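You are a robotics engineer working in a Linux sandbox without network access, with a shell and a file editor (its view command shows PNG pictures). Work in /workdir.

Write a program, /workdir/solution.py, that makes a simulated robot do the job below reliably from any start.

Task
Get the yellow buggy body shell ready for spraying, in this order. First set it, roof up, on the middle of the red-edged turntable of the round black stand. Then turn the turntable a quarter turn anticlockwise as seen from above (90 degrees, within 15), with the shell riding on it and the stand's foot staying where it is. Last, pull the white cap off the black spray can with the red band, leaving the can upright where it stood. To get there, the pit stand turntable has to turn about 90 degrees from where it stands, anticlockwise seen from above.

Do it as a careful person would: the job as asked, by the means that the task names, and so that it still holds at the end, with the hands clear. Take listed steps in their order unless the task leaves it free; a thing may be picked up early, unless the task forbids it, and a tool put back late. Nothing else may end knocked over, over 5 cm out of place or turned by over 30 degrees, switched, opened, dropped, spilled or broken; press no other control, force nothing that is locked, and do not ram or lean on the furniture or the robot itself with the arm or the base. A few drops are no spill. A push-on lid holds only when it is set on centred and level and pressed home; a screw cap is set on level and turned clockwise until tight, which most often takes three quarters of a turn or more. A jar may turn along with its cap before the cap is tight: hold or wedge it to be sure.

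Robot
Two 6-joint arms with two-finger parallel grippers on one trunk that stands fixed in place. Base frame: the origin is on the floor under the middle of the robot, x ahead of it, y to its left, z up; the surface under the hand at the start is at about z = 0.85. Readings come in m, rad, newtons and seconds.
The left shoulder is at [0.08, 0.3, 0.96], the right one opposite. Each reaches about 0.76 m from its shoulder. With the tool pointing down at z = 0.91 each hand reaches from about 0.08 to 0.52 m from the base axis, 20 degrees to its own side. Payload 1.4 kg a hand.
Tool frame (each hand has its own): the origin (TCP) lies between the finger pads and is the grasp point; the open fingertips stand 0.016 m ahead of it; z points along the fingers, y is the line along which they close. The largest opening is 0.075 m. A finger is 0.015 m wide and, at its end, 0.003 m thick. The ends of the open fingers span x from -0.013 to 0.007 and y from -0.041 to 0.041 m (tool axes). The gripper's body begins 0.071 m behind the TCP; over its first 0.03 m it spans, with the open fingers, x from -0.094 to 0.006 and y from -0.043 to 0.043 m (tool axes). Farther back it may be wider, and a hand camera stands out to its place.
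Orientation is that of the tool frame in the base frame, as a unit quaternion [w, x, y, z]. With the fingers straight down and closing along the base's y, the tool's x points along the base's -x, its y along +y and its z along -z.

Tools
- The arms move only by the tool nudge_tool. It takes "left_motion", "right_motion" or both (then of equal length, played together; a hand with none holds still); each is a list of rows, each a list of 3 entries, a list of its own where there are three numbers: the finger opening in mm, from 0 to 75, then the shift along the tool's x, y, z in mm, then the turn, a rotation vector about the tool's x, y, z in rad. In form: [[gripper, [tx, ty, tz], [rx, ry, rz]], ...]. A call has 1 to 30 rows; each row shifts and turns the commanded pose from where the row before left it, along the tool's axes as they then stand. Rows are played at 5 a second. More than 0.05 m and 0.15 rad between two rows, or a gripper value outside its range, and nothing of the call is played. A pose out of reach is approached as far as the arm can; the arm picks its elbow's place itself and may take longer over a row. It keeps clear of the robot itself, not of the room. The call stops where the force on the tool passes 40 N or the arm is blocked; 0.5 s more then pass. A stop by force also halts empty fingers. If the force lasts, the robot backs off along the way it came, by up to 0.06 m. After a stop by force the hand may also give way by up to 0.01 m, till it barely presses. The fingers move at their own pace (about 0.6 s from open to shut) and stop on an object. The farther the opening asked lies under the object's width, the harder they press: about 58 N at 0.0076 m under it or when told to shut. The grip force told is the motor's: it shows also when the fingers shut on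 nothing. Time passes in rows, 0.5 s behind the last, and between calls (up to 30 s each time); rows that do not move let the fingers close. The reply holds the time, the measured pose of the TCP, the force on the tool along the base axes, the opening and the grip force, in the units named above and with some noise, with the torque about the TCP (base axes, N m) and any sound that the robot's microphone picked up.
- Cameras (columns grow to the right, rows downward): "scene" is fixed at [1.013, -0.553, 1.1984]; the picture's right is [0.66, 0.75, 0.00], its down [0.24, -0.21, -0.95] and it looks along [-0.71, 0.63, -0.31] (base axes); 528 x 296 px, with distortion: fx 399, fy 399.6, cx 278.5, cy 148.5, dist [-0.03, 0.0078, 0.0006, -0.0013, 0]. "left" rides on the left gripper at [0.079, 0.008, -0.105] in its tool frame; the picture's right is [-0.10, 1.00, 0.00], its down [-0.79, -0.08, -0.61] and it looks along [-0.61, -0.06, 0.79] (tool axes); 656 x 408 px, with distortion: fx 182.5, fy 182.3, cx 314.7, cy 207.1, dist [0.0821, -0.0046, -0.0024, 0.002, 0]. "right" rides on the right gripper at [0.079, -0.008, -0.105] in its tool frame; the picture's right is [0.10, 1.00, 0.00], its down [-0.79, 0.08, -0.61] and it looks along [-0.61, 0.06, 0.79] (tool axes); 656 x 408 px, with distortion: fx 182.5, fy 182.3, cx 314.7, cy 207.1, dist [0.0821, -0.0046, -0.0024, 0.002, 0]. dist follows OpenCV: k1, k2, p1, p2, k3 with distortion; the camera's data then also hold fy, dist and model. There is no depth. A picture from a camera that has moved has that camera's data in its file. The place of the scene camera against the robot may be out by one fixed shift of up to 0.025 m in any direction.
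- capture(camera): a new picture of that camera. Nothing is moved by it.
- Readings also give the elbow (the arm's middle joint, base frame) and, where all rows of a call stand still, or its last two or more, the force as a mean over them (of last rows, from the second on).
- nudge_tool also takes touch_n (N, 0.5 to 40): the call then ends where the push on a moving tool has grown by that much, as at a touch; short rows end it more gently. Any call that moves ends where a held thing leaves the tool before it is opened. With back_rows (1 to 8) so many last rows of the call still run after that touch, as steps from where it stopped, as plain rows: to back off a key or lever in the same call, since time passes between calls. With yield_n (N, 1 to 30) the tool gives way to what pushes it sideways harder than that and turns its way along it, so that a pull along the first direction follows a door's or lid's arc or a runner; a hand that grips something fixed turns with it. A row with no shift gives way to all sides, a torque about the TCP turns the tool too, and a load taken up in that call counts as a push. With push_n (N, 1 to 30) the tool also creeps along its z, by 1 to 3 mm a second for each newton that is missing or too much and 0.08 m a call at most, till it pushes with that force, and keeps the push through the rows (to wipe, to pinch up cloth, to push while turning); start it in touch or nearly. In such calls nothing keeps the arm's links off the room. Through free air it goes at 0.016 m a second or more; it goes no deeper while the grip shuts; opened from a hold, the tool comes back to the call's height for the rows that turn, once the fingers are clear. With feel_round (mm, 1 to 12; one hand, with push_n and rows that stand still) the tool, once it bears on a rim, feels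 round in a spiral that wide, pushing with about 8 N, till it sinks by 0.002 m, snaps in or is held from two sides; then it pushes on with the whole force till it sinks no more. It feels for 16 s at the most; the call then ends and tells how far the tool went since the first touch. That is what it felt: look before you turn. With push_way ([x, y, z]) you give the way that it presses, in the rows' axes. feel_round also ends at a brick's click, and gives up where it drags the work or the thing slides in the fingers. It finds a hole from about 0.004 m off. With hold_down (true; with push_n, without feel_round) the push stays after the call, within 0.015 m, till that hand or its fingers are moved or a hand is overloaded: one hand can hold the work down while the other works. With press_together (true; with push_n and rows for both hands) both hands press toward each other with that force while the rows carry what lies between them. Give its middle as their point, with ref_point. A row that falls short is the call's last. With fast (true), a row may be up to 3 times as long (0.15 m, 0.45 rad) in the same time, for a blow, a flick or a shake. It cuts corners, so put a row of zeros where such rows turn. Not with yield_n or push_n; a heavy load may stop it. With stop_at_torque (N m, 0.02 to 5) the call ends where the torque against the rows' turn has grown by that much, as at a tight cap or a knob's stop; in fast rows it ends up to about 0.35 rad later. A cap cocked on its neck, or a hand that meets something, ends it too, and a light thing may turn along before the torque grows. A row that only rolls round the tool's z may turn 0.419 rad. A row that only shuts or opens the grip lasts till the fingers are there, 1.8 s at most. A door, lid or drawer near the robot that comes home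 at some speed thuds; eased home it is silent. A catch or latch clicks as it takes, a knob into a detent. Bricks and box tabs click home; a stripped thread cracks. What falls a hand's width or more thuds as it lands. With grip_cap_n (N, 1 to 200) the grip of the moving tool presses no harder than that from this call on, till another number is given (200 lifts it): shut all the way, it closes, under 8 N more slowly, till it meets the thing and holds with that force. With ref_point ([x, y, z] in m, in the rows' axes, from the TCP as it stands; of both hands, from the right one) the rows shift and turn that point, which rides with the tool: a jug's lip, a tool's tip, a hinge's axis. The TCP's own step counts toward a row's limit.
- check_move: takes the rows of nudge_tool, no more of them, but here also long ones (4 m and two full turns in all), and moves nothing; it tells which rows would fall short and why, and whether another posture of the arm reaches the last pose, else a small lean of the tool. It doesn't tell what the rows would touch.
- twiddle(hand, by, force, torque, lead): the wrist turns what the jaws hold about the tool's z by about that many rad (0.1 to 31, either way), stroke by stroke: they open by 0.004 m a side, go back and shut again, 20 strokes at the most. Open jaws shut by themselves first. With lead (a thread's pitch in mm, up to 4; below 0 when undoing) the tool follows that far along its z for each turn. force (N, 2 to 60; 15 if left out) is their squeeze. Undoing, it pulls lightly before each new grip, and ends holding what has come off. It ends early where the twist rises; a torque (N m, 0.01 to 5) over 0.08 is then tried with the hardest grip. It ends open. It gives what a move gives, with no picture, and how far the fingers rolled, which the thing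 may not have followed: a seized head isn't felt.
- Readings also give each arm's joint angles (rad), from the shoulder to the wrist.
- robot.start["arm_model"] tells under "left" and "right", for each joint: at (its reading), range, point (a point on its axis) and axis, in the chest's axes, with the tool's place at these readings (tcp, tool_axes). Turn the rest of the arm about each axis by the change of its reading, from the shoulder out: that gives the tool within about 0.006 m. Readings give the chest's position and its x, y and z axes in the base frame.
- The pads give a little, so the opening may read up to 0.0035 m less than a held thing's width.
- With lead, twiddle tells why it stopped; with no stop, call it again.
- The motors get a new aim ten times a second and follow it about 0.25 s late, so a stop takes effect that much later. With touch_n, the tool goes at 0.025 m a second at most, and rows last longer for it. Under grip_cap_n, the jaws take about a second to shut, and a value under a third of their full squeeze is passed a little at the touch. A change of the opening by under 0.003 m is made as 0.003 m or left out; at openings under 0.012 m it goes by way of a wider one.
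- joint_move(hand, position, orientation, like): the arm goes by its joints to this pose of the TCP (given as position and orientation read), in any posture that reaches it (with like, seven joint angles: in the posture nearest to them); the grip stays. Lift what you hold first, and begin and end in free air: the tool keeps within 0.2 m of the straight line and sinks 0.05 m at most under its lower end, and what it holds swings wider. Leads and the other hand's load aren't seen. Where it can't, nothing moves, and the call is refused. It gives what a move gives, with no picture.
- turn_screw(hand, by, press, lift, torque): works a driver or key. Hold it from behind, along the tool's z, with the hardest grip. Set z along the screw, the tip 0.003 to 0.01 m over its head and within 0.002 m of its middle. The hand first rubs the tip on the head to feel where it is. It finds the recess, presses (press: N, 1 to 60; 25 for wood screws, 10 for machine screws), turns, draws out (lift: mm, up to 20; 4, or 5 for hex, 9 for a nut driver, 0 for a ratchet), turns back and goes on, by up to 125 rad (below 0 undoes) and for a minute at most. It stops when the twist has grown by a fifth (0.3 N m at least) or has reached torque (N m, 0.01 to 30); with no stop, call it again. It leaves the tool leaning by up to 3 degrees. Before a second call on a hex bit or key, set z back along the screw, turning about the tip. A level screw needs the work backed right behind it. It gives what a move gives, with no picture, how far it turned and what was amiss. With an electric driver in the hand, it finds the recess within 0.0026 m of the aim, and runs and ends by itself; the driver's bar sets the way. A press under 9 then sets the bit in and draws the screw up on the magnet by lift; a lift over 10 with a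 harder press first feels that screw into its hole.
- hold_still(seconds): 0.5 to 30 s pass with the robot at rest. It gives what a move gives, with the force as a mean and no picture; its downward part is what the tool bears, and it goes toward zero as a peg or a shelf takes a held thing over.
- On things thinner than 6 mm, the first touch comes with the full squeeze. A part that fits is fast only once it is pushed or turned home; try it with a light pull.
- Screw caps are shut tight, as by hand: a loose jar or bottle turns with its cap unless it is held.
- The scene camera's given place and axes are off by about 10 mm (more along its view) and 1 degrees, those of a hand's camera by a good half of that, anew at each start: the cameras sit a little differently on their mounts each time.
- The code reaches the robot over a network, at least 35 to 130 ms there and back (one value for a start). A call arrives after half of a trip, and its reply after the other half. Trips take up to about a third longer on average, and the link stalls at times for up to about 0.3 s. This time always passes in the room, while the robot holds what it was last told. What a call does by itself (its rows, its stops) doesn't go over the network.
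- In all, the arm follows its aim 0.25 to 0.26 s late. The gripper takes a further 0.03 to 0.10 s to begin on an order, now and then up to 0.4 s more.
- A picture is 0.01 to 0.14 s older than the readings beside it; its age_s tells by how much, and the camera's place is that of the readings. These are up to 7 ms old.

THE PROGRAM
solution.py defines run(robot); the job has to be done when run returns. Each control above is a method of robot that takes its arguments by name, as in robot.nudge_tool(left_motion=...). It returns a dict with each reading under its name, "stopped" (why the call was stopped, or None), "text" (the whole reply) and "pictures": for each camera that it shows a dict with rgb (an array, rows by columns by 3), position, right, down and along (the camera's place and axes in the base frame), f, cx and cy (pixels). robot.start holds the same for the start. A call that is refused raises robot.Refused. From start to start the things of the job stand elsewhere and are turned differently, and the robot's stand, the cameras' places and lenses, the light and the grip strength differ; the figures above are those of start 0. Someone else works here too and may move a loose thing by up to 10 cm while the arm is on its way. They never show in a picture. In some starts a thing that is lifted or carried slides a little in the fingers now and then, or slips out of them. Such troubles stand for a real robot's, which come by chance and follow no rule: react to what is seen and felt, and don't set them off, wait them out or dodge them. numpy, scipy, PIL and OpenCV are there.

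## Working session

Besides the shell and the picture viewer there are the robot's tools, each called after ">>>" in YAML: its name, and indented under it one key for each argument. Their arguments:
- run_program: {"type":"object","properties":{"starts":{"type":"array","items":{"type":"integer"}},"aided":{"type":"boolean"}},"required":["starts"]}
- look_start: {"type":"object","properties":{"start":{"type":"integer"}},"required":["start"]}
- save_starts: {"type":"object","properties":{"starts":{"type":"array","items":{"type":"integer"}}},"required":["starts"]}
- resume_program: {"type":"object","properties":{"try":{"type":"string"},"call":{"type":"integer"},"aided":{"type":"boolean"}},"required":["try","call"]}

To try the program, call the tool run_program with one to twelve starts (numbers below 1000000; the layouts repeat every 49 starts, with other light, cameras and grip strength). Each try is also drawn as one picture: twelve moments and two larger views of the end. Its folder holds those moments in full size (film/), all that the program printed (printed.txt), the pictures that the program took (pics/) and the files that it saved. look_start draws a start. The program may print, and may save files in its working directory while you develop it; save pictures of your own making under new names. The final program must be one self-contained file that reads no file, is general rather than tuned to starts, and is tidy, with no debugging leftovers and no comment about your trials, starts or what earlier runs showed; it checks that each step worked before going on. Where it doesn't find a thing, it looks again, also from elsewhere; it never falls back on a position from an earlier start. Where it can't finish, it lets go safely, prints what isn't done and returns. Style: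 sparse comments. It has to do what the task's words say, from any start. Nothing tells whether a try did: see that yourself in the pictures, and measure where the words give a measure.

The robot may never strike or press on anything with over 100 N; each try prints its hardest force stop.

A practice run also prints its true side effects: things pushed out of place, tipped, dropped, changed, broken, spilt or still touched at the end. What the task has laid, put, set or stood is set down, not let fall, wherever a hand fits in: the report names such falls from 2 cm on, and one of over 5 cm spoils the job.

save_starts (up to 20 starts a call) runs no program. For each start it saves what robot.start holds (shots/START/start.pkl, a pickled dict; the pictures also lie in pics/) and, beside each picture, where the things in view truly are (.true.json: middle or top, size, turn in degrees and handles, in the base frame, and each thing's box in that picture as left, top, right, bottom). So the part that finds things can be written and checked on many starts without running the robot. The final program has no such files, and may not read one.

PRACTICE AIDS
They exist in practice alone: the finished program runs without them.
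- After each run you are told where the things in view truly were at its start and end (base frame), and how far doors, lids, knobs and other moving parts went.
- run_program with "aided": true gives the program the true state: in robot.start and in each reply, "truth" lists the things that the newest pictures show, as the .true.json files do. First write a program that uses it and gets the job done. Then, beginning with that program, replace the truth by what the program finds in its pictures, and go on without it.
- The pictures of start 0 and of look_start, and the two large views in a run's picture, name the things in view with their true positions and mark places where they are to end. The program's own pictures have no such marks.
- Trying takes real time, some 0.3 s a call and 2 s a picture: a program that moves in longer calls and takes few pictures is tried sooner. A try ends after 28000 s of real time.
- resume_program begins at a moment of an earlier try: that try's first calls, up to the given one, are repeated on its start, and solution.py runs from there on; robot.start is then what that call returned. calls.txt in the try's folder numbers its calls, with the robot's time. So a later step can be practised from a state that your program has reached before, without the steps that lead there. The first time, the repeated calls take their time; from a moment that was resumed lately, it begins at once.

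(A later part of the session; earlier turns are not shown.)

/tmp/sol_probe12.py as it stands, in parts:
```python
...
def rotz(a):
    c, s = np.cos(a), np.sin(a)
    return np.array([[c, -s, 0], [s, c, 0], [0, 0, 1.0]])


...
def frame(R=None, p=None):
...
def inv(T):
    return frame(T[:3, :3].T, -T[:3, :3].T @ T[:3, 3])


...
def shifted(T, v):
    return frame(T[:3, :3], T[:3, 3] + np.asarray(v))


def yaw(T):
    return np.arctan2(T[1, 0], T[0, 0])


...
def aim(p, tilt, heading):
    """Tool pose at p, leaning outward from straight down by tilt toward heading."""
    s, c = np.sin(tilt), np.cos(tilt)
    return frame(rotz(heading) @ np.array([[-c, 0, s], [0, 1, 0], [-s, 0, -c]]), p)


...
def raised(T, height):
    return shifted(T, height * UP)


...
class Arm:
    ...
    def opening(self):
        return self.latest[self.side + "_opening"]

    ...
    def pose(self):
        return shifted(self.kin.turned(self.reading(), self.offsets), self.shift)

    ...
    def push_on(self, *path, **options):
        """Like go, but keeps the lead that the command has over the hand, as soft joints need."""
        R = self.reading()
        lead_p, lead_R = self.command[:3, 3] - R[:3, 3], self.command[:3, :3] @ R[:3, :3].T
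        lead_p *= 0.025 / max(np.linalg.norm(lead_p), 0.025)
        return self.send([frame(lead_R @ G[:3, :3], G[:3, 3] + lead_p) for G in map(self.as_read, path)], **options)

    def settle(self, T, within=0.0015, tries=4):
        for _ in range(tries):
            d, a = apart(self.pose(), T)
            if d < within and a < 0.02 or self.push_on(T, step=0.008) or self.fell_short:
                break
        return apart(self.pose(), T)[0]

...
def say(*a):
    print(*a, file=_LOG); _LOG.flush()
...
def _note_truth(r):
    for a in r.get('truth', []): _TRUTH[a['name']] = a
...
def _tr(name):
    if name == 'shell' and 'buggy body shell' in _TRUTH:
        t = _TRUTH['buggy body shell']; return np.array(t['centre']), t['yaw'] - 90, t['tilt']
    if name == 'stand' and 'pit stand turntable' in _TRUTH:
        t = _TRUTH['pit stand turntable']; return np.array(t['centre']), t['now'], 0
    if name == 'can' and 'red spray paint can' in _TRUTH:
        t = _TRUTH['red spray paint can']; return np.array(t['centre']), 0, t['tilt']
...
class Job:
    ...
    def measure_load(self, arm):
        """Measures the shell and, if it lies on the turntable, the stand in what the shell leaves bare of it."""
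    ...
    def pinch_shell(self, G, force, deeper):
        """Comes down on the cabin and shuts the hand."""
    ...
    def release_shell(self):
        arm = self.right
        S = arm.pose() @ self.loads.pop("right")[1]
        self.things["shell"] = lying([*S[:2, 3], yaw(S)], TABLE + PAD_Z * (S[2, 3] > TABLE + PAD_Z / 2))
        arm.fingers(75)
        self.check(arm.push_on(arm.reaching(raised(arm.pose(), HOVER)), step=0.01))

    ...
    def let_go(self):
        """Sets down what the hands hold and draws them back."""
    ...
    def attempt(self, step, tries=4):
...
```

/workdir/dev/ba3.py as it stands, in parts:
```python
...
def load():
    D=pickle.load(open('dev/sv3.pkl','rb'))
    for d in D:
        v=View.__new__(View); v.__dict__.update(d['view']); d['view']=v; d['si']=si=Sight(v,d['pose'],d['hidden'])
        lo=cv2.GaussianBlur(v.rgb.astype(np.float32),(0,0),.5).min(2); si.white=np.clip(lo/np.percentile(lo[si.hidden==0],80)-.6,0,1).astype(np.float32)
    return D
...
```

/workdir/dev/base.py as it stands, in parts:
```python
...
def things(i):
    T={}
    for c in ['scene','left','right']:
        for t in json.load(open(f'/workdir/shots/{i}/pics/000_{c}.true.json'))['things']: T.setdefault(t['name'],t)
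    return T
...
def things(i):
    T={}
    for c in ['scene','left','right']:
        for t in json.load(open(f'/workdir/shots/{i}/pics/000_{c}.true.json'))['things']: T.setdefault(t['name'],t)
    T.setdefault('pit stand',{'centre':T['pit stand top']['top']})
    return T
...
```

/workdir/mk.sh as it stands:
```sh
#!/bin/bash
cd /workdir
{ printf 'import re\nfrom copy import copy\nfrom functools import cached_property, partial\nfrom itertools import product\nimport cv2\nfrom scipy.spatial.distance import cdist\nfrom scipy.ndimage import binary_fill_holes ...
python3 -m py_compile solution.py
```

```bash
cd /workdir; ls runs/047_start49 runs/042_start1055; cat runs/042_start1055/printed.txt | head; sed -n 1,75p dev/things.py; cat dev/dbg.py
```

```text
runs/042_start1055:
calls.txt
dump_1.pkl
dump_2.pkl
dump_3.pkl
dump_4.pkl
film
film.png
log.txt
pics
printed.txt
sights.pkl
solution.py

runs/047_start49:
calls.txt
dump_1.pkl
dump_2.pkl
dump_3.pkl
dump_4.pkl
dump_5.pkl
dump_6.pkl
film
film.png
log.txt
pics
printed.txt
sights.pkl
solution.py
TROUBLE a move was stopped: stopped in row 10 (right hand): the held thing left the tool; the commanded pose is now the measured one
TROUBLE a move was stopped: stopped in row 16 (right hand): the held thing left the tool; the commanded pose is now the measured one
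TROUBLE the shell is no longer where it was seen
TROUBLE the shell is no longer where it was seen
Not finished (the shell is no longer where it was seen): the shell is not set on the turntable; the turntable is not turned; the cap is not off the can; the can is not seen upright at its place; the shell is not seen in place at the end
def colours(rgb):
    """How yellow and how red each pixel is, with the picture's colour cast taken out."""
    im = cv2.GaussianBlur(rgb.astype(np.float32), (0, 0), 0.5)
    light = im.mean(2)
    plain = (light > 40) & (light < 220) & (np.ptp(im, axis=2) < 0.3 * light)
    if plain.sum() > 2000:
        im = im / np.median(im[plain] / light[plain, None], axis=0).astype(np.float32)
    r, g, b = im[..., 0], im[..., 1], im[..., 2]
    hue = (g - b) / np.maximum(r - b, 1)
    strength = (r - b) / (r + 15)
    yellow = np.clip(strength / 0.6, 0, 1) * np.clip((hue - 0.3) / 0.15, 0, 1) * np.clip((1.3 - hue) / 0.2, 0, 1)
    red = np.clip((r - np.maximum(g, b)) / (r + 15) / 0.5, 0, 1) * np.clip((0.42 - hue) / 0.15, 0, 1)
    return yellow.astype(np.float32), red.astype(np.float32)


class Sight:
    """A picture with the camera's best known pose, its colour maps and what the hand hides."""

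    def __init__(self, view, pose, hidden=None, levelled=False):
        self.view, self.pose, self.levelled = view, pose, levelled
        self.yellow, self.red = colours(view.rgb)
        self.gray = np.log(view.rgb.astype(np.float32).mean(2) + 12)
        self.hidden = np.zeros(view.size[::-1], np.uint8) if hidden is None else hidden
        pale = cv2.GaussianBlur(view.rgb.astype(np.float32), (0, 0), 0.5).min(2)
        self.white = np.clip(pale / max(np.percentile(pale[self.hidden == 0], 80), 1) - 0.6, 0, 1).astype(np.float32)

    @cached_property
    def bare(self):
        """Map of the cells where the mat's check shows."""
        shown = sample(self.hidden, self.project(CELLS)) == 0
        bare = weave(self.view, self.pose, CELLS, shown, 0.006)[1] > 0.8
        return cv2.morphologyEx(bare.astype(np.uint8), cv2.MORPH_OPEN, np.ones((7, 7)))

    def project(self, P):
        return self.view.project(P, self.pose)

    def cover(self, parts, T):
        self.hidden = self.hidden | cv2.dilate(paint(self.view, parts, inv(T) @ self.pose), np.ones((5, 5)))

    def shows(self, px, margin=3):
        return self.view.inside(px, margin) & (sample(self.hidden, px) == 0)

    def normals(self, P, outward):
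        px = self.project(P)
        n = self.project(P + 0.001 * outward) - px
        return px, n / (np.linalg.norm(n, axis=-1, keepdims=True) + 1e-9)


# Shell, in mm: place along it (nose first), half width and height of the hull, the same of the spine and cabin.
SHELL = np.array([
    [103.5, 98, 80, 60, 45, 32, 15, 0, -20, -40, -55, -68, -76],
    [9.9, 13.9, 17.4, 23.5, 30.5, 39.5, 47.4, 49.1, 49.1, 48.4, 43.8, 35.2, 30.2],
    [3.3, 6.1, 8.2, 9.3, 11.5, 14.1, 19.1, 22.5, 21.3, 18.4, 17.0, 16.0, 16.1],
    [4.8, 7.6, 11.5, 13.7, 16.3, 19.6, 22.3, 22.1, 22.2, 22.5, 21.5, 18.4, 16.4],
    [6.4, 8.4, 11.8, 14.5, 17.2, 22.5, 32.2, 41.6, 45.1, 39.9, 32.5, 26.8, 25.5]]).T / 1000
SIDE_WINDOW = np.array([[-32, 16.1, 41.5], [5.5, 14.5, 37.6], [9.4, 22.6, 26.8], [-28.2, 24.9, 26.9]]) / 1000
WINDSCREEN = np.array([[5.1, 11.2, 38.2], [5.1, -11.2, 38.2], [24.9, -15.6, 26.3], [24.9, 15.6, 26.3]]) / 1000
ROUNDEL = np.array([[10.9 * np.cos(a) - 17.2, 10.9 * np.sin(a), 42.9 - 0.7 * np.cos(a)] for a in np.arange(8) * np.pi / 4]) / 1000
WING_BLADE = np.array([[x, y, z + d] for x, z in ((-76.5, 27.8), (-102.6, 36.5)) for y in (-43.2, 43.2) for d in (-0.6, 0.6)]) / 1000
WING_END = np.array([[x, y, z] for x, span in ((-79.5, (25.2, 34.1)), (-103.5, (27.6, 43))) for y in (42, 43.2) for z in span]) / 1000
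WING = [WING_BLADE, WING_END, WING_END * [1, -1, 1]]
WING_RIMS = np.vstack([np.linspace(P[i], P[i + k], 24) for P in WING for k in (1, 2, 4) for i in range(8) if not i & k])


def shell_skin():
    rows = np.arange(len(SHELL))
    fine = np.column_stack([np.interp(np.arange(4 * rows[-1] + 1) / 4, rows, c) for c in SHELL.T])
    a = np.linspace(0, np.pi, 25)
    return np.array([np.stack([fine[:, :1] + 0 * a, fine[:, 1 + 2 * k, None] * np.sign(np.cos(a)) * abs(np.cos(a)) ** e,
                               fine[:, 2 + 2 * k, None] * abs(np.sin(a)) ** e], -1) for k, e in enumerate((0.574, 0.523))])


def shell_marks():
    """Points on the rims of windows and roundel, each with the rim's direction, its mark's middle and the way that it faces."""
    rims = []
import pickle, time
np.set_printoptions(precision=4, suppress=True, linewidth=200)
_LOG = open('log.txt', 'w')
_SIGHTS, _TRUTH, PUSHLOG, _LAST = [], {}, False, [None]
def say(*a):
    print(*a, file=_LOG); _LOG.flush()
def st(A, tag=''):
    say(tag, A.side, 't', A.latest['time_s'], 'p', A.pose()[:3, 3], 'lead', ((A.command[:3, 3] - A.reading()[:3, 3]) * 1000).round(1), 'F', A.force(), 'op', A.opening(), A.latest['stopped'] or '')
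def _note_truth(r):
    for a in r.get('truth', []): _TRUTH[a['name']] = a
def _look(self, calibrate=False):
    r = self.robot.capture(camera=self.side); _note_truth(r)
    s = self.sight(View(r['pictures'][self.side]), calibrate)
    import re
    _SIGHTS.append(dict(side=self.side, pose=s.pose, levelled=s.levelled, mount=self.mount, opening=self.opening(), reading=self.reading(), truth=dict(_TRUTH), t=self.latest['time_s']))
    pickle.dump(_SIGHTS, open('sights.pkl', 'wb')); _LOG.write(f'#{len(_SIGHTS) - 1} ')
    _LAST[0] = s
    return s
Arm.look = _look
def _tr(name):
    if name == 'shell' and 'buggy body shell' in _TRUTH:
        t = _TRUTH['buggy body shell']; return np.array(t['centre']), t['yaw'] - 90, t['tilt']
    if name == 'stand' and 'pit stand turntable' in _TRUTH:
        t = _TRUTH['pit stand turntable']; return np.array(t['centre']), t['now'], 0
    if name == 'can' and 'red spray paint can' in _TRUTH:
        t = _TRUTH['red spray paint can']; return np.array(t['centre']), 0, t['tilt']
def dbg_spot(job, name, T):
    t = _tr(name)
    if T is None: say('  spot', name, 'MISS')
    else: say('  spot', name, T[:3, 3].round(4), round(np.degrees(yaw(T)), 1), '' if t is None else f'| err {(1000 * (T[:2, 3] - t[0][:2])).round(1)} {np.degrees(wrap(yaw(T) - np.radians(t[1]))):.1f} tilt {t[2]}')
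def _aided(job): return 'truth' in job.robot.start
def dbg_watch(job, S, F, Q, share, counts):
    P = job.things['stand']; D = inv(S) @ shifted(F, (P - Q)[:3, 3] * [1, 1, 0]); t, u = _tr('shell'), _tr('stand')
    true = '' if t is None else f'| true {(1000 * (apply(inv(S), t[0] + (P[:3, 3] - u[0]) * [1, 1, 0]) - [0, 0, .022])).round(1)} tilt {t[2]} yaw {np.degrees(wrap(np.radians(t[1]) - yaw(S))):.1f}'
    say('  watch op', job.right.opening(), 'share', round(share, 2), counts.tolist(), 'stand', (1000 * (Q - P)[:2, 3]).round(1), 'miss', (1000 * D[:3, 3]).round(1), np.degrees(rotvec(D[:3, :3])).round(1), true)
def dbg_offset(job):
    a, b = _tr('shell'), _tr('stand')
    if a and b: say('TRUE OFFSET', (1000 * rotz(-np.radians(a[1])) @ (b[0] - a[0]))[:2].round(1), 'rel', round((a[1] - b[1]) % 180), 'tilt', a[2])
def dbg_push(job, arm, T):
    say('  push err', (1000 * (arm.pose() - T)[:3, 3]).round(1), 'F', arm.force(), 'finger at', np.degrees(np.arctan2(*(T - job.things['stand'])[1::-1, 3])).round(1))
    if _aided(job) and PUSHLOG: _note_truth(job.robot.capture(camera='scene')); say('      plate', _tr('stand')[:2])
def dbg_can(job):
    if _aided(job):
        _note_truth(job.robot.capture(camera='scene'))
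        say('  truth', [(_TRUTH[n]['centre'], _TRUTH[n]['tilt']) for n in ('red spray paint can', 'lid') if n in _TRUTH])
_DUMPS = [0]
def dbg_dump(job):
    _DUMPS[0] += 1; say('DUMP', _DUMPS[0])
    z = {a.side: {k: a.__dict__[k] for k in ('offsets', 'shift', 'clues', 'spread', 'mount', 'command')} for a in (job.left, job.right)}
    z.update(bench={k: job.bench.__dict__[k] for k in ('things', 'eyes', 'bare', 'left_end')}, latest={k: v for k, v in job.left.latest.items() if k != 'pictures'}, can_home=job.can_home)
    pickle.dump(z, open(f'dump_{_DUMPS[0]}.pkl', 'wb'))
_send = Arm.send
SENDLOG = False
def _logged_send(self, commands, *a, **k):
    r = _send(self, commands, *a, **k)
    notes = [l for l in self.latest['text'].split('\n') if not l.startswith(('time_s', 'left_', 'right_', 'chest', 'left joints', 'right joints', 'stops so far'))]
    lag = apart(self.command, self.reading())
    if notes or SENDLOG or lag[0] > 0.04: say('   SEND', self.side, self.latest['time_s'], 'lead', ((self.command - self.reading())[:3, 3] * 1000).round(1), round(lag[1], 3), '|', ' / '.join(notes)[:300])
    return r
Arm.send = _logged_send
def dbg_drop(job, high, over): pass
```

```bash
cd /workdir; cat > dev/probe16.py <<'EOF'
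TRIALS = ['shift', 'mat', 'lift'] * 5
def run(robot):
    job = Job(robot); arm = job.right; job.attempt(job.survey); job.measure_load(arm)
    home = job.things['shell']; end = np.pi * (np.cos(yaw(home)) < 0); res = {}
    for kind in TRIALS:
        try:
            S = job.things['shell']; H = frame(p=[-0.012, 0, 0.0425]) @ aim(np.zeros(3), 0.8, end)
            job.pinch_shell(S @ H, 14, 0.002)
            G, held = arm.pose(), job.loads['right'][1]; dz = (G - S @ H)[2, 3]; ops = [arm.opening()]; stopped = None
            B = home @ inv(held)
            if kind == 'mat':
                goals = [home @ frame(rotz(turn)) @ inv(held) for turn in (0, 2.0, 0, 2.0, 0)]
            elif kind == 'shift':
                goals = [raised(G, 0.022)] + [shifted(B, np.array([0, d, 0.025])) for d in (0, 0.1, -0.1, 0.1, -0.1, 0)]
            else:
                goals = [raised(G, 0.022)] + [raised(B, d) for d in (0.025, 0.008, 0.04, 0.008, 0.04, 0.008, 0.04, 0.008, 0.04, 0.025)]
            for T in goals:
                if not stopped:
                    stopped = arm.push_on(T, step=0.012, turn=0.08); ops.append(arm.opening())
            _note_truth(robot.capture(camera='scene'))
            res.setdefault(kind, []).append(f"dz{1000 * dz:.0f} {1000 * ops[0]:.1f} " + ' '.join(f'{1000 * (b - a):.1f}' if abs(b - a) > 2e-4 else '.' for a, b in zip(ops, ops[1:])) + (' DROP' if stopped else f" t{_tr('shell')[2]}"))
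            if not stopped: arm.settle(raised(home @ inv(held), 0.001), tries=3)
            job.release_shell()
            if stopped: job.measure_load(arm)
        except Failed as e:
            say('TROUBLE', e); job.let_go()
            try: job.measure_load(arm)
            except Failed: break
    for k, v in res.items(): print(k, ' | '.join(v))
EOF
./mk.sh job probe16
```

```text
(no output)
```

>>> run_program:
  starts: [88,85]
  aided: true

```text
start 88: the program ran to its end; ended at 599 s after 341 calls; force stops 0; side effects: none; picture: runs/056_start88/film.png
truly, at the start (base frame, m): buggy body shell middle [0.411, -0.358, 0.872], turned -158.0 degrees; pit stand top top [0.52, -0.05, 0.902], turned -90.0 degrees; pit stand turntable middle [0.52, -0.05, 0.897], turned to -0.0 degrees (shut 0.0, open 360.0); red spray paint can middle [0.379, 0.168, 0.939], turned -100.0 degrees; lid middle [0.379, 0.168, 1.023], turned -100.0 degrees; kitchen scale middle [0.74, 0.24, 0.859], turned -90.0 degrees; pliers middle [0.638, 0.008, 0.858], turned -84.0 degrees; pit stand middle [0.52, -0.05, 0.871], turned -90.0 degrees; ribbed front wheel middle [0.69, -0.5, 0.877], turned 0.0 degrees; front suspension arm middle [0.688, -0.463, 0.875], turned to -0.1 degrees (shut -2.0, open 11.0); tie rod middle [0.705, -0.468, 0.877], slid to -0.0 (shut -0.007, open 0.007); steering bellcrank middle [0.715, -0.434, 0.872], turned to -0.0 degrees (shut -25.0, open 25.0); steering bellcrank middle [0.714, -0.414, 0.872], turned to -0.0 degrees (shut -25.0, open 25.0); ribbed front wheel middle [0.688, -0.352, 0.877], turned -3.0 degrees; servo horn middle [0.739, -0.435, 0.873], turned to -0.0 degrees (shut -30.0, open 30.0)
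truly, at the end (base frame, m): buggy body shell middle [0.414, -0.357, 0.872], turned -157.0 degrees; pit stand top top [0.52, -0.05, 0.902], turned -90.0 degrees; pit stand turntable middle [0.52, -0.05, 0.897], turned to -0.0 degrees (shut 0.0, open 360.0); red spray paint can middle [0.379, 0.168, 0.939], turned -100.0 degrees; lid middle [0.379, 0.168, 1.023], turned -100.0 degrees; front suspension arm middle [0.686, -0.386, 0.875], turned to -0.1 degrees (shut -2.0, open 11.0); ribbed front wheel middle [0.688, -0.352, 0.877], turned -3.0 degrees; wheel nut middle [0.688, -0.343, 0.878], turned -3.0 degrees; tie rod middle [0.702, -0.381, 0.877], slid to -0.0 (shut -0.007, open 0.007); front suspension arm middle [0.688, -0.463, 0.875], turned to -0.1 degrees (shut -2.0, open 11.0); steering knuckle middle [0.69, -0.49, 0.877], turned to -0.0 degrees (shut -25.0, open 25.0); steering bellcrank middle [0.714, -0.414, 0.872], turned to -0.0 degrees (shut -25.0, open 25.0); ribbed front wheel middle [0.69, -0.5, 0.877], turned 0.0 degrees; tie rod middle [0.705, -0.468, 0.877], slid to -0.0 (shut -0.007, open 0.007); steering bellcrank middle [0.715, -0.434, 0.872], turned to -0.0 degrees (shut -25.0, open 25.0); servo horn middle [0.739, -0.435, 0.873], turned to -0.0 degrees (shut -30.0, open 30.0)
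truly, parts that move: pit stand turntable turns from 0 (shut) to 360 (open) degrees: -0 at the start, -0 to -0 on the way, -0 at the end; front suspension arm turns from -2 (shut) to 11 (open) degrees: -0.1 at the start, -0.1 to -0.1 on the way, -0.1 at the end; tie rod slides from -7 (shut) to 7 (open) mm: -0 at the start, -0 to -0 on the way, -0 at the end; steering bellcrank turns from -25 (shut) to 25 (open) degrees: -0 at the start, -0 to -0 on the way, -0 at the end; steering bellcrank turns from -25 (shut) to 25 (open) degrees: -0 at the start, -0 to -0 on the way, -0 at the end; servo horn turns from -30 (shut) to 30 (open) degrees: -0 at the start, -0 to -0 on the way, -0 at the end; kitchen scale tare button slides from 0 (shut) to 2 (open) mm: -0 at the start, -0 to -0 on the way, -0 at the end; servo tester switch slides from 0 (shut) to 8 (open) mm: 0 at the start, 0 to 0 on the way, 0 at the end
shift dz-1 43.0 0.7 -31.8 DROP | dz-3 45.5 -4.6 -16.8 DROP | dz-1 43.4 . . . . -26.3 DROP | dz-2 44.1 . -31.8 DROP | dz-1 43.4 . . . . . -32.5 DROP
mat dz0 42.7 -0.4 -1.4 -0.3 -24.9 DROP | dz-4 45.5 -0.4 -1.0 . . -1.4 t0 | dz-3 45.5 . -1.4 . -2.8 -1.8 t0 | dz-2 45.1 . -1.0 . -1.8 -1.0 t0 | dz-2 45.5 -1.1 -0.7 -0.7 -0.7 -1.4 t0
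lift dz-3 45.5 . . . -20.7 DROP | dz-3 44.8 . . . . . . . . . . . t1 | dz-2 45.8 -1.4 . . . . . . . . . . t3 | dz-1 43.7 . . . . . . . . . . . t1 | dz-3 45.1 . . . . . . . . . . . t1

start 85: the program ran to its end; ended at 527 s after 335 calls; force stops 0; side effects: none; picture: runs/056_start85/film.png
truly, at the start (base frame, m): buggy body shell middle [0.479, -0.268, 0.872], turned -153.0 degrees; pit stand top top [0.57, -0.05, 0.902], turned -90.0 degrees; pit stand turntable middle [0.57, -0.05, 0.897], turned to -0.0 degrees (shut 0.0, open 360.0); red spray paint can middle [0.574, 0.246, 0.939], turned 116.0 degrees; lid middle [0.574, 0.246, 1.023], turned 116.0 degrees; pit stand middle [0.57, -0.05, 0.871], turned -90.0 degrees; kitchen scale middle [0.79, 0.24, 0.859], turned -90.0 degrees; pliers middle [0.688, 0.008, 0.858], turned -84.0 degrees; ribbed front wheel middle [0.74, -0.5, 0.877], turned 0.0 degrees; front suspension arm middle [0.738, -0.463, 0.875], turned to -0.1 degrees (shut -2.0, open 11.0); front suspension arm middle [0.736, -0.386, 0.875], turned to -0.1 degrees (shut -2.0, open 11.0); steering bellcrank middle [0.765, -0.434, 0.872], turned to -0.0 degrees (shut -25.0, open 25.0); ribbed front wheel middle [0.738, -0.352, 0.877], turned -3.0 degrees; steering bellcrank middle [0.764, -0.414, 0.872], turned to -0.0 degrees (shut -25.0, open 25.0)
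truly, at the end (base frame, m): buggy body shell middle [0.48, -0.267, 0.872], turned -153.0 degrees; pit stand top top [0.57, -0.05, 0.902], turned -90.0 degrees; pit stand turntable middle [0.57, -0.05, 0.897], turned to -0.0 degrees (shut 0.0, open 360.0); red spray paint can middle [0.574, 0.246, 0.939], turned 116.0 degrees; pit stand middle [0.57, -0.05, 0.871], turned -90.0 degrees; ribbed front wheel middle [0.738, -0.352, 0.877], turned -3.0 degrees; front suspension arm middle [0.736, -0.386, 0.875], turned to -0.1 degrees (shut -2.0, open 11.0); lid middle [0.574, 0.246, 1.023], turned 116.0 degrees; steering bellcrank middle [0.764, -0.414, 0.872], turned to -0.0 degrees (shut -25.0, open 25.0); front suspension arm middle [0.738, -0.463, 0.875], turned to -0.1 degrees (shut -2.0, open 11.0); servo tester switch middle [0.772, -0.161, 0.868], slid to 0.0 (shut 0.0, open 0.008); steering bellcrank middle [0.765, -0.434, 0.872], turned to -0.0 degrees (shut -25.0, open 25.0); servo tester knob middle [0.789, -0.165, 0.872], turned to -0.0 degrees (shut -70.0, open 70.0); servo tester middle [0.79, -0.165, 0.86], turned -90.0 degrees; ribbed front wheel middle [0.74, -0.5, 0.877], turned 0.0 degrees; servo lead middle [0.813, -0.384, 0.872]
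truly, parts that move: pit stand turntable turns from 0 (shut) to 360 (open) degrees: -0 at the start, -0 to -0 on the way, -0 at the end; front suspension arm turns from -2 (shut) to 11 (open) degrees: -0.1 at the start, -0.1 to -0.1 on the way, -0.1 at the end; front suspension arm turns from -2 (shut) to 11 (open) degrees: -0.1 at the start, -0.1 to -0.1 on the way, -0.1 at the end; steering bellcrank turns from -25 (shut) to 25 (open) degrees: -0 at the start, -0 to -0 on the way, -0 at the end; steering bellcrank turns from -25 (shut) to 25 (open) degrees: -0 at the start, -0 to -0 on the way, -0 at the end; servo tester switch slides from 0 (shut) to 8 (open) mm: 0 at the start, 0 to 0 on the way, 0 at the end; servo tester knob turns from -70 (shut) to 70 (open) degrees: -0 at the start, -0 to -0 on the way, -0 at the end; steering knuckle turns from -25 (shut) to 25 (open) degrees: -0 at the start, -0 to -0 on the way, -0 at the end
shift dz-2 44.5 . . . . -2.2 . . t0 | dz-3 45.7 . . . -1.8 -1.4 -0.3 . t9 | dz-2 45.2 . . . -18.2 DROP | dz-3 45.7 -1.0 . . . . . -1.5 t1 | dz-2 46.0 . -16.0 DROP
mat dz-1 45.2 . . -3.2 . -1.2 t0 | dz-2 45.2 -0.7 -0.5 . -0.3 -0.9 t1 | dz-2 46.0 -0.5 -3.5 . -1.5 . t0 | dz-3 44.5 . -0.3 0.3 -0.3 -0.2 t0 | dz-3 46.0 -0.3 -1.5 . -1.2 . t0
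lift dz-3 45.7 . . . . . -1.5 . . . . . t1 | dz-2 46.0 -0.3 . . . . -1.0 . . . . . t0 | dz-3 46.0 -0.3 . -1.0 . . . . . . . . t1 | dz-3 45.7 . . . . . -1.3 . -0.2 . . . t1 | dz-3 45.5 . . . . . . -1.0 . . . . t1
```

```bash
cd /workdir; sed -i "s/^TRIALS = .*/TRIALS = ['shift'] * 6/" dev/probe16.py; ./mk.sh job probe16; python3 - <<'EOF'
import json,glob
for i in range(49):
    f=glob.glob(f'shots/{i}/pics/*scene*.true.json')
    if not f: continue
    t={a['name']:a for a in json.load(open(f[0]))['things']}
    s=t.get('buggy body shell'); p=t.get('pit stand turntable')
    if s and p: print(i, s['centre'][:2], round((s['yaw'])%180-90), p['centre'][:2], end=' ; ')
EOF
```

```text
0 [0.542, -0.24] -67 [0.52, -0.05] ; 1 [0.635, -0.245] -44 [0.62, -0.05] ; 2 [0.538, -0.158] -4 [0.52, 0.0] ; 3 [0.669, -0.139] 1 [0.62, 0.0] ; 4 [0.627, -0.279] 0 [0.57, -0.05] ; 5 [0.58, -0.271] 8 [0.57, -0.05] ; 6 [0.503, -0.426] 35 [0.57, -0.1] ; 7 [0.521, -0.271] -24 [0.57, -0.05] ; 8 [0.631, -0.327] 83 [0.62, -0.05] ; 9 [0.542, -0.242] -80 [0.52, -0.05] ; 10 [0.544, -0.255] -82 [0.57, -0.05] ; 11 [0.537, -0.189] -2 [0.57, 0.0] ; 12 [0.495, -0.169] -10 [0.57, 0.0] ; 13 [0.432, -0.235] 10 [0.52, -0.05] ; 14 [0.671, -0.292] -85 [0.62, -0.05] ; 15 [0.524, -0.259] -20 [0.52, 0.0] ; 16 [0.529, -0.297] -37 [0.57, 0.0] ; 17 [0.57, -0.301] 28 [0.57, -0.05] ; 18 [0.63, -0.175] -40 [0.62, 0.1] ; 19 [0.542, -0.251] -5 [0.57, -0.05] ; 20 [0.584, -0.406] 27 [0.57, -0.05] ; 21 [0.55, -0.249] 87 [0.57, -0.05] ; 22 [0.567, -0.354] 45 [0.62, 0.0] ; 23 [0.606, -0.337] -64 [0.57, -0.1] ; 24 [0.572, -0.371] -17 [0.62, -0.05] ; 25 [0.562, -0.216] 14 [0.57, -0.05] ; 26 [0.56, -0.306] -66 [0.62, -0.1] ; 27 [0.48, -0.265] -22 [0.52, -0.05] ; 28 [0.511, -0.24] -69 [0.57, -0.05] ; 29 [0.552, -0.366] 52 [0.57, -0.05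] ; 30 [0.558, -0.29] 44 [0.57, 0.0] ; 31 [0.552, -0.363] -31 [0.57, 0.0] ; 32 [0.498, -0.417] 70 [0.52, -0.1] ; 33 [0.541, -0.284] 72 [0.62, -0.05] ; 34 [0.559, -0.302] -71 [0.62, -0.1] ; 35 [0.639, -0.268] -44 [0.62, -0.05] ; 36 [0.479, -0.268] -63 [0.57, -0.05] ; 37 [0.478, -0.258] -84 [0.57, -0.05] ; 38 [0.566, -0.258] 87 [0.57, -0.05] ; 39 [0.411, -0.358] -68 [0.52, -0.05] ; 40 [0.593, -0.458] 47 [0.62, -0.1] ; 41 [0.631, -0.315] -59 [0.62, -0.1] ; 42 [0.571, -0.324] 86 [0.57, -0.1] ; 43 [0.545, -0.308] 31 [0.62, -0.1] ; 44 [0.579, -0.311] -47 [0.57, -0.1] ; 45 [0.556, -0.329] -8 [0.62, -0.05] ; 46 [0.604, -0.329] -20 [0.62, -0.05] ; 47 [0.524, -0.35] 75 [0.57, -0.1] ; 48 [0.596, -0.289] 85 [0.57, -0.05] ; 
```

>>> run_program:
  starts: [137,186,235,284]
  aided: true

```text
start 137: the program ran to its end; ended at 302 s after 153 calls; force stops 0; side effects: none; picture: runs/057_start137/film.png
truly, at the start (base frame, m): buggy body shell middle [0.411, -0.358, 0.872], turned -158.0 degrees; pit stand top top [0.52, -0.05, 0.902], turned -90.0 degrees; pit stand turntable middle [0.52, -0.05, 0.897], turned to -0.0 degrees (shut 0.0, open 360.0); red spray paint can middle [0.379, 0.168, 0.939], turned -100.0 degrees; lid middle [0.379, 0.168, 1.023], turned -100.0 degrees; kitchen scale middle [0.74, 0.24, 0.859], turned -90.0 degrees; pliers middle [0.638, 0.008, 0.858], turned -84.0 degrees; pit stand middle [0.52, -0.05, 0.871], turned -90.0 degrees; ribbed front wheel middle [0.69, -0.5, 0.877], turned 0.0 degrees; front suspension arm middle [0.688, -0.463, 0.875], turned to -0.1 degrees (shut -2.0, open 11.0); tie rod middle [0.705, -0.468, 0.877], slid to -0.0 (shut -0.007, open 0.007); front suspension arm middle [0.686, -0.386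, 0.875], turned to -0.1 degrees (shut -2.0, open 11.0); steering rack middle [0.702, -0.424, 0.87], slid to -0.0 (shut -0.007, open 0.007); steering bellcrank middle [0.715, -0.434, 0.872], turned to -0.0 degrees (shut -25.0, open 25.0); steering bellcrank middle [0.714, -0.414, 0.872], turned to -0.0 degrees (shut -25.0, open 25.0); ribbed front wheel middle [0.688, -0.352, 0.877], turned -3.0 degrees
truly, at the end (base frame, m): buggy body shell middle [0.413, -0.361, 0.872], turned -158.0 degrees; pit stand top top [0.52, -0.05, 0.902], turned -90.0 degrees; pit stand turntable middle [0.52, -0.05, 0.897], turned to -0.0 degrees (shut 0.0, open 360.0); red spray paint can middle [0.379, 0.168, 0.939], turned -100.0 degrees; lid middle [0.379, 0.168, 1.023], turned -100.0 degrees; front suspension arm middle [0.686, -0.386, 0.875], turned to -0.1 degrees (shut -2.0, open 11.0); ribbed front wheel middle [0.688, -0.352, 0.877], turned -3.0 degrees; wheel nut middle [0.688, -0.343, 0.878], turned -3.0 degrees; tie rod middle [0.702, -0.381, 0.877], slid to -0.0 (shut -0.007, open 0.007); front suspension arm middle [0.688, -0.463, 0.875], turned to -0.1 degrees (shut -2.0, open 11.0); steering rack middle [0.702, -0.424, 0.87], slid to -0.0 (shut -0.007, open 0.007); steering knuckle middle [0.69, -0.49, 0.877], turned to -0.0 degrees (shut -25.0, open 25.0); steering bellcrank middle [0.714, -0.414, 0.872], turned to -0.0 degrees (shut -25.0, open 25.0); ribbed front wheel middle [0.69, -0.5, 0.877], turned 0.0 degrees; tie rod middle [0.705, -0.468, 0.877], slid to -0.0 (shut -0.007, open 0.007); steering bellcrank middle [0.715, -0.434, 0.872], turned to -0.0 degrees (shut -25.0, open 25.0)
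truly, parts that move: pit stand turntable turns from 0 (shut) to 360 (open) degrees: -0 at the start, -0 to -0 on the way, -0 at the end; front suspension arm turns from -2 (shut) to 11 (open) degrees: -0.1 at the start, -0.1 to -0.1 on the way, -0.1 at the end; tie rod slides from -7 (shut) to 7 (open) mm: -0 at the start, -0 to -0 on the way, -0 at the end; front suspension arm turns from -2 (shut) to 11 (open) degrees: -0.1 at the start, -0.1 to -0.1 on the way, -0.1 at the end; steering rack slides from -7 (shut) to 7 (open) mm: -0 at the start, -0 to -0 on the way, -0 at the end; steering bellcrank turns from -25 (shut) to 25 (open) degrees: -0 at the start, -0 to -0 on the way, -0 at the end; steering bellcrank turns from -25 (shut) to 25 (open) degrees: -0 at the start, -0 to -0 on the way, -0 at the end; kitchen scale tare button slides from 0 (shut) to 2 (open) mm: -0 at the start, -0 to -0 on the way, -0 at the end
shift dz-3 45.9 . -0.4 . . -0.7 -0.4 . t1 | dz-3 45.9 -1.1 . . . . -0.4 . t1 | dz-2 45.1 . -0.7 . -0.4 . . . t1 | dz-2 45.9 -0.4 -0.7 . -0.4 . . . t1 | dz-3 45.9 -1.1 . . . -0.4 . . t0 | dz-3 45.5 . . -0.7 -0.4 . . . t0

start 186: the program ran to its end; ended at 289 s after 146 calls; force stops 0; side effects: none; picture: runs/057_start186/film.png
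truly, at the start (base frame, m): buggy body shell middle [0.411, -0.358, 0.872], turned -158.0 degrees; pit stand top top [0.52, -0.05, 0.902], turned -90.0 degrees; pit stand turntable middle [0.52, -0.05, 0.897], turned to -0.0 degrees (shut 0.0, open 360.0); red spray paint can middle [0.379, 0.168, 0.939], turned -100.0 degrees; lid middle [0.379, 0.168, 1.023], turned -100.0 degrees; kitchen scale middle [0.74, 0.24, 0.859], turned -90.0 degrees; pliers middle [0.638, 0.008, 0.858], turned -84.0 degrees; pit stand middle [0.52, -0.05, 0.871], turned -90.0 degrees; ribbed front wheel middle [0.69, -0.5, 0.877], turned 0.0 degrees; front suspension arm middle [0.688, -0.463, 0.875], turned to -0.1 degrees (shut -2.0, open 11.0); tie rod middle [0.705, -0.468, 0.877], slid to -0.0 (shut -0.007, open 0.007); steering bellcrank middle [0.714, -0.414, 0.872], turned to -0.0 degrees (shut -25.0, open 25.0); ribbed front wheel middle [0.688, -0.352, 0.877], turned -3.0 degrees
truly, at the end (base frame, m): buggy body shell middle [0.417, -0.36, 0.872], turned -158.0 degrees; pit stand top top [0.52, -0.05, 0.902], turned -90.0 degrees; pit stand turntable middle [0.52, -0.05, 0.897], turned to -0.0 degrees (shut 0.0, open 360.0); red spray paint can middle [0.379, 0.168, 0.939], turned -100.0 degrees; lid middle [0.379, 0.168, 1.023], turned -100.0 degrees; front suspension arm middle [0.686, -0.386, 0.875], turned to -0.1 degrees (shut -2.0, open 11.0); ribbed front wheel middle [0.688, -0.352, 0.877], turned -3.0 degrees; wheel nut middle [0.688, -0.343, 0.878], turned -3.0 degrees; tie rod middle [0.702, -0.381, 0.877], slid to -0.0 (shut -0.007, open 0.007); front suspension arm middle [0.688, -0.463, 0.875], turned to -0.1 degrees (shut -2.0, open 11.0); steering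 knuckle middle [0.69, -0.49, 0.877], turned to -0.0 degrees (shut -25.0, open 25.0); steering bellcrank middle [0.714, -0.414, 0.872], turned to -0.0 degrees (shut -25.0, open 25.0); ribbed front wheel middle [0.69, -0.5, 0.877], turned 0.0 degrees; tie rod middle [0.705, -0.468, 0.877], slid to -0.0 (shut -0.007, open 0.007); pit stand middle [0.52, -0.05, 0.871], turned -90.0 degrees; servo lead middle [0.763, -0.384, 0.872]
truly, parts that move: pit stand turntable turns from 0 (shut) to 360 (open) degrees: -0 at the start, -0 to -0 on the way, -0 at the end; front suspension arm turns from -2 (shut) to 11 (open) degrees: -0.1 at the start, -0.1 to -0.1 on the way, -0.1 at the end; tie rod slides from -7 (shut) to 7 (open) mm: -0 at the start, -0 to -0 on the way, -0 at the end; steering bellcrank turns from -25 (shut) to 25 (open) degrees: -0 at the start, -0 to -0 on the way, -0 at the end; kitchen scale tare button slides from 0 (shut) to 2 (open) mm: -0 at the start, -0 to -0 on the way, -0 at the end; servo tester switch slides from 0 (shut) to 8 (open) mm: 0 at the start, 0 to 0 on the way, 0 at the end; front suspension arm turns from -2 (shut) to 11 (open) degrees: -0.1 at the start, -0.1 to -0.1 on the way, -0.1 at the end; front suspension arm turns from -2 (shut) to 11 (open) degrees: -0.1 at the start, -0.1 to -0.1 on the way, -0.1 at the end
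shift dz-3 45.6 -1.1 . . . . . . t0 | dz-2 44.1 . . . . . . . t0 | dz-3 45.6 -9.3 -17.6 DROP | dz-3 45.2 . . . . . . . t1 | dz-3 44.9 . . . . . . . t1 | dz-3 45.6 -1.1 . . . . . . t1

start 235: the program ran to its end; ended at 278 s after 142 calls; force stops 0; side effects: none; picture: runs/057_start235/film.png
truly, at the start (base frame, m): buggy body shell middle [0.411, -0.358, 0.872], turned -158.0 degrees; pit stand top top [0.52, -0.05, 0.902], turned -90.0 degrees; pit stand turntable middle [0.52, -0.05, 0.897], turned to -0.0 degrees (shut 0.0, open 360.0); red spray paint can middle [0.379, 0.168, 0.939], turned -100.0 degrees; lid middle [0.379, 0.168, 1.023], turned -100.0 degrees; kitchen scale middle [0.74, 0.24, 0.859], turned -90.0 degrees; pliers middle [0.638, 0.008, 0.858], turned -84.0 degrees; pit stand middle [0.52, -0.05, 0.871], turned -90.0 degrees; ribbed front wheel middle [0.69, -0.5, 0.877], turned 0.0 degrees; front suspension arm middle [0.688, -0.463, 0.875], turned to -0.1 degrees (shut -2.0, open 11.0); tie rod middle [0.705, -0.468, 0.877], slid to -0.0 (shut -0.007, open 0.007); front suspension arm middle [0.686, -0.386, 0.875], turned to -0.1 degrees (shut -2.0, open 11.0); steering rack middle [0.702, -0.424, 0.87], slid to -0.0 (shut -0.007, open 0.007); steering bellcrank middle [0.715, -0.434, 0.872], turned to -0.0 degrees (shut -25.0, open 25.0); steering bellcrank middle [0.714, -0.414, 0.872], turned to -0.0 degrees (shut -25.0, open 25.0); ribbed front wheel middle [0.688, -0.352, 0.877], turned -3.0 degrees
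truly, at the end (base frame, m): buggy body shell middle [0.416, -0.358, 0.872], turned -159.0 degrees; pit stand top top [0.52, -0.05, 0.902], turned -90.0 degrees; pit stand turntable middle [0.52, -0.05, 0.897], turned to -0.0 degrees (shut 0.0, open 360.0); red spray paint can middle [0.379, 0.168, 0.939], turned -100.0 degrees; lid middle [0.379, 0.168, 1.023], turned -100.0 degrees; front suspension arm middle [0.686, -0.386, 0.875], turned to -0.1 degrees (shut -2.0, open 11.0); ribbed front wheel middle [0.688, -0.352, 0.877], turned -3.0 degrees; front suspension arm middle [0.688, -0.463, 0.875], turned to -0.1 degrees (shut -2.0, open 11.0); tie rod middle [0.702, -0.381, 0.877], slid to -0.0 (shut -0.007, open 0.007); steering rack middle [0.702, -0.424, 0.87], slid to -0.0 (shut -0.007, open 0.007); steering knuckle middle [0.69, -0.49, 0.877], turned to -0.0 degrees (shut -25.0, open 25.0); ribbed front wheel middle [0.69, -0.5, 0.877], turned 0.0 degrees; tie rod middle [0.705, -0.468, 0.877], slid to -0.0 (shut -0.007, open 0.007); steering bellcrank middle [0.714, -0.414, 0.872], turned to -0.0 degrees (shut -25.0, open 25.0); steering bellcrank middle [0.715, -0.434, 0.872], turned to -0.0 degrees (shut -25.0, open 25.0); drag link middle [0.728, -0.442, 0.879], slid to -0.0 (shut -0.006, open 0.006)
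truly, parts that move: pit stand turntable turns from 0 (shut) to 360 (open) degrees: -0 at the start, -0 to -0 on the way, -0 at the end; front suspension arm turns from -2 (shut) to 11 (open) degrees: -0.1 at the start, -0.1 to -0.1 on the way, -0.1 at the end; tie rod slides from -7 (shut) to 7 (open) mm: -0 at the start, -0 to -0 on the way, -0 at the end; front suspension arm turns from -2 (shut) to 11 (open) degrees: -0.1 at the start, -0.1 to -0.1 on the way, -0.1 at the end; steering rack slides from -7 (shut) to 7 (open) mm: -0 at the start, -0 to -0 on the way, -0 at the end; steering bellcrank turns from -25 (shut) to 25 (open) degrees: -0 at the start, -0 to -0 on the way, -0 at the end; steering bellcrank turns from -25 (shut) to 25 (open) degrees: -0 at the start, -0 to -0 on the way, -0 at the end; drag link slides from -6 (shut) to 6 (open) mm: -0 at the start, -0 to -0 on the way, -0 at the end
shift dz-2 45.2 . . -15.7 DROP | dz-2 45.5 . -0.3 -9.7 DROP | dz-3 44.5 -0.3 . -1.0 . -0.7 . . t6 | dz-2 45.5 . . . . -0.3 . -1.7 t3 | dz-2 44.7 . . . . -22.7 DROP | dz-3 45.0 . . . . . -12.5 DROP

start 284: the program ran to its end; ended at 298 s after 157 calls; force stops 0; side effects: none; picture: runs/057_start284/film.png
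truly, at the start (base frame, m): buggy body shell middle [0.411, -0.358, 0.872], turned -158.0 degrees; pit stand top top [0.52, -0.05, 0.902], turned -90.0 degrees; pit stand turntable middle [0.52, -0.05, 0.897], turned to -0.0 degrees (shut 0.0, open 360.0); red spray paint can middle [0.379, 0.168, 0.939], turned -100.0 degrees; lid middle [0.379, 0.168, 1.023], turned -100.0 degrees; kitchen scale middle [0.74, 0.24, 0.859], turned -90.0 degrees; pliers middle [0.638, 0.008, 0.858], turned -84.0 degrees; pit stand middle [0.52, -0.05, 0.871], turned -90.0 degrees; ribbed front wheel middle [0.69, -0.5, 0.877], turned 0.0 degrees; front suspension arm middle [0.688, -0.463, 0.875], turned to -0.1 degrees (shut -2.0, open 11.0); tie rod middle [0.705, -0.468, 0.877], slid to -0.0 (shut -0.007, open 0.007); front suspension arm middle [0.686, -0.386, 0.875], turned to -0.1 degrees (shut -2.0, open 11.0); steering rack middle [0.702, -0.424, 0.87], slid to -0.0 (shut -0.007, open 0.007); steering bellcrank middle [0.715, -0.434, 0.872], turned to -0.0 degrees (shut -25.0, open 25.0); steering bellcrank middle [0.714, -0.414, 0.872], turned to -0.0 degrees (shut -25.0, open 25.0); ribbed front wheel middle [0.688, -0.352, 0.877], turned -3.0 degrees
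truly, at the end (base frame, m): buggy body shell middle [0.417, -0.361, 0.872], turned -159.0 degrees; pit stand top top [0.52, -0.05, 0.902], turned -90.0 degrees; pit stand turntable middle [0.52, -0.05, 0.897], turned to -0.0 degrees (shut 0.0, open 360.0); red spray paint can middle [0.379, 0.168, 0.939], turned -100.0 degrees; lid middle [0.379, 0.168, 1.023], turned -100.0 degrees; front suspension arm middle [0.686, -0.386, 0.875], turned to -0.1 degrees (shut -2.0, open 11.0); ribbed front wheel middle [0.688, -0.352, 0.877], turned -3.0 degrees; wheel nut middle [0.688, -0.343, 0.878], turned -3.0 degrees; tie rod middle [0.702, -0.381, 0.877], slid to -0.0 (shut -0.007, open 0.007); front suspension arm middle [0.688, -0.463, 0.875], turned to -0.1 degrees (shut -2.0, open 11.0); steering rack middle [0.702, -0.424, 0.87], slid to -0.0 (shut -0.007, open 0.007); steering knuckle middle [0.69, -0.49, 0.877], turned to -0.0 degrees (shut -25.0, open 25.0); steering bellcrank middle [0.714, -0.414, 0.872], turned to -0.0 degrees (shut -25.0, open 25.0); ribbed front wheel middle [0.69, -0.5, 0.877], turned 0.0 degrees; tie rod middle [0.705, -0.468, 0.877], slid to -0.0 (shut -0.007, open 0.007); steering bellcrank middle [0.715, -0.434, 0.872], turned to -0.0 degrees (shut -25.0, open 25.0)
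truly, parts that move: pit stand turntable turns from 0 (shut) to 360 (open) degrees: -0 at the start, -0 to -0 on the way, -0 at the end; front suspension arm turns from -2 (shut) to 11 (open) degrees: -0.1 at the start, -0.1 to -0.1 on the way, -0.1 at the end; tie rod slides from -7 (shut) to 7 (open) mm: -0 at the start, -0 to -0 on the way, -0 at the end; front suspension arm turns from -2 (shut) to 11 (open) degrees: -0.1 at the start, -0.1 to -0.1 on the way, -0.1 at the end; steering rack slides from -7 (shut) to 7 (open) mm: -0 at the start, -0 to -0 on the way, -0 at the end; steering bellcrank turns from -25 (shut) to 25 (open) degrees: -0 at the start, -0 to -0 on the way, -0 at the end; steering bellcrank turns from -25 (shut) to 25 (open) degrees: -0 at the start, -0 to -0 on the way, -0 at the end; drag link slides from -6 (shut) to 6 (open) mm: -0 at the start, -0 to -0 on the way, -0 at the end
shift dz-0 43.7 . . . . . . . t0 | dz-2 45.9 . . -0.4 . -0.7 . -0.4 t2 | dz-3 45.9 . . -1.1 . . . . t0 | dz-3 45.5 -0.4 . . . -0.7 . . t0 | dz-3 45.5 . . -1.1 . . . . t0 | dz-2 45.9 . -0.8 -0.7 . . . . t1
```

```bash
cd /workdir; cat > dev/probe17.py <<'EOF'
TRIALS = [20, 26, 40] * 4
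def run(robot):
    job = Job(robot); arm = job.right; job.attempt(job.survey); job.measure_load(arm)
    home = job.things['shell']; end = np.pi * (np.cos(yaw(home)) < 0); res = {}
    for force in TRIALS:
        try:
            S = job.things['shell']; H = frame(p=[-0.012, 0, 0.0425]) @ aim(np.zeros(3), 0.8, end)
            job.pinch_shell(S @ H, force, 0.002)
            G, held = arm.pose(), job.loads['right'][1]; dz = (G - S @ H)[2, 3]; ops = [arm.opening()]; stopped = None; ff = arm.latest['right_finger_force']
            B = home @ inv(held)
            goals = [raised(G, 0.022)] + [shifted(B, np.array([0, d, 0.025])) for d in (0, 0.1, -0.1, 0.1, -0.1, 0)]
            for T in goals:
                if not stopped:
                    stopped = arm.push_on(T, step=0.012, turn=0.08); ops.append(arm.opening())
            _note_truth(robot.capture(camera='scene'))
            res.setdefault(force, []).append(f"dz{1000 * dz:.0f} F{ff} {1000 * ops[0]:.1f} " + ' '.join(f'{1000 * (b - a):.1f}' if abs(b - a) > 2e-4 else '.' for a, b in zip(ops, ops[1:])) + (' DROP' if stopped else f" t{_tr('shell')[2]}"))
            if not stopped: arm.settle(raised(home @ inv(held), 0.001), tries=3)
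            job.release_shell()
            if stopped: job.measure_load(arm)
        except Failed as e:
            say('TROUBLE', e); job.let_go()
            try: job.measure_load(arm)
            except Failed: break
    for k, v in res.items(): print(k, ' | '.join(v))
EOF
./mk.sh job probe17
```

```text
(no output)
```

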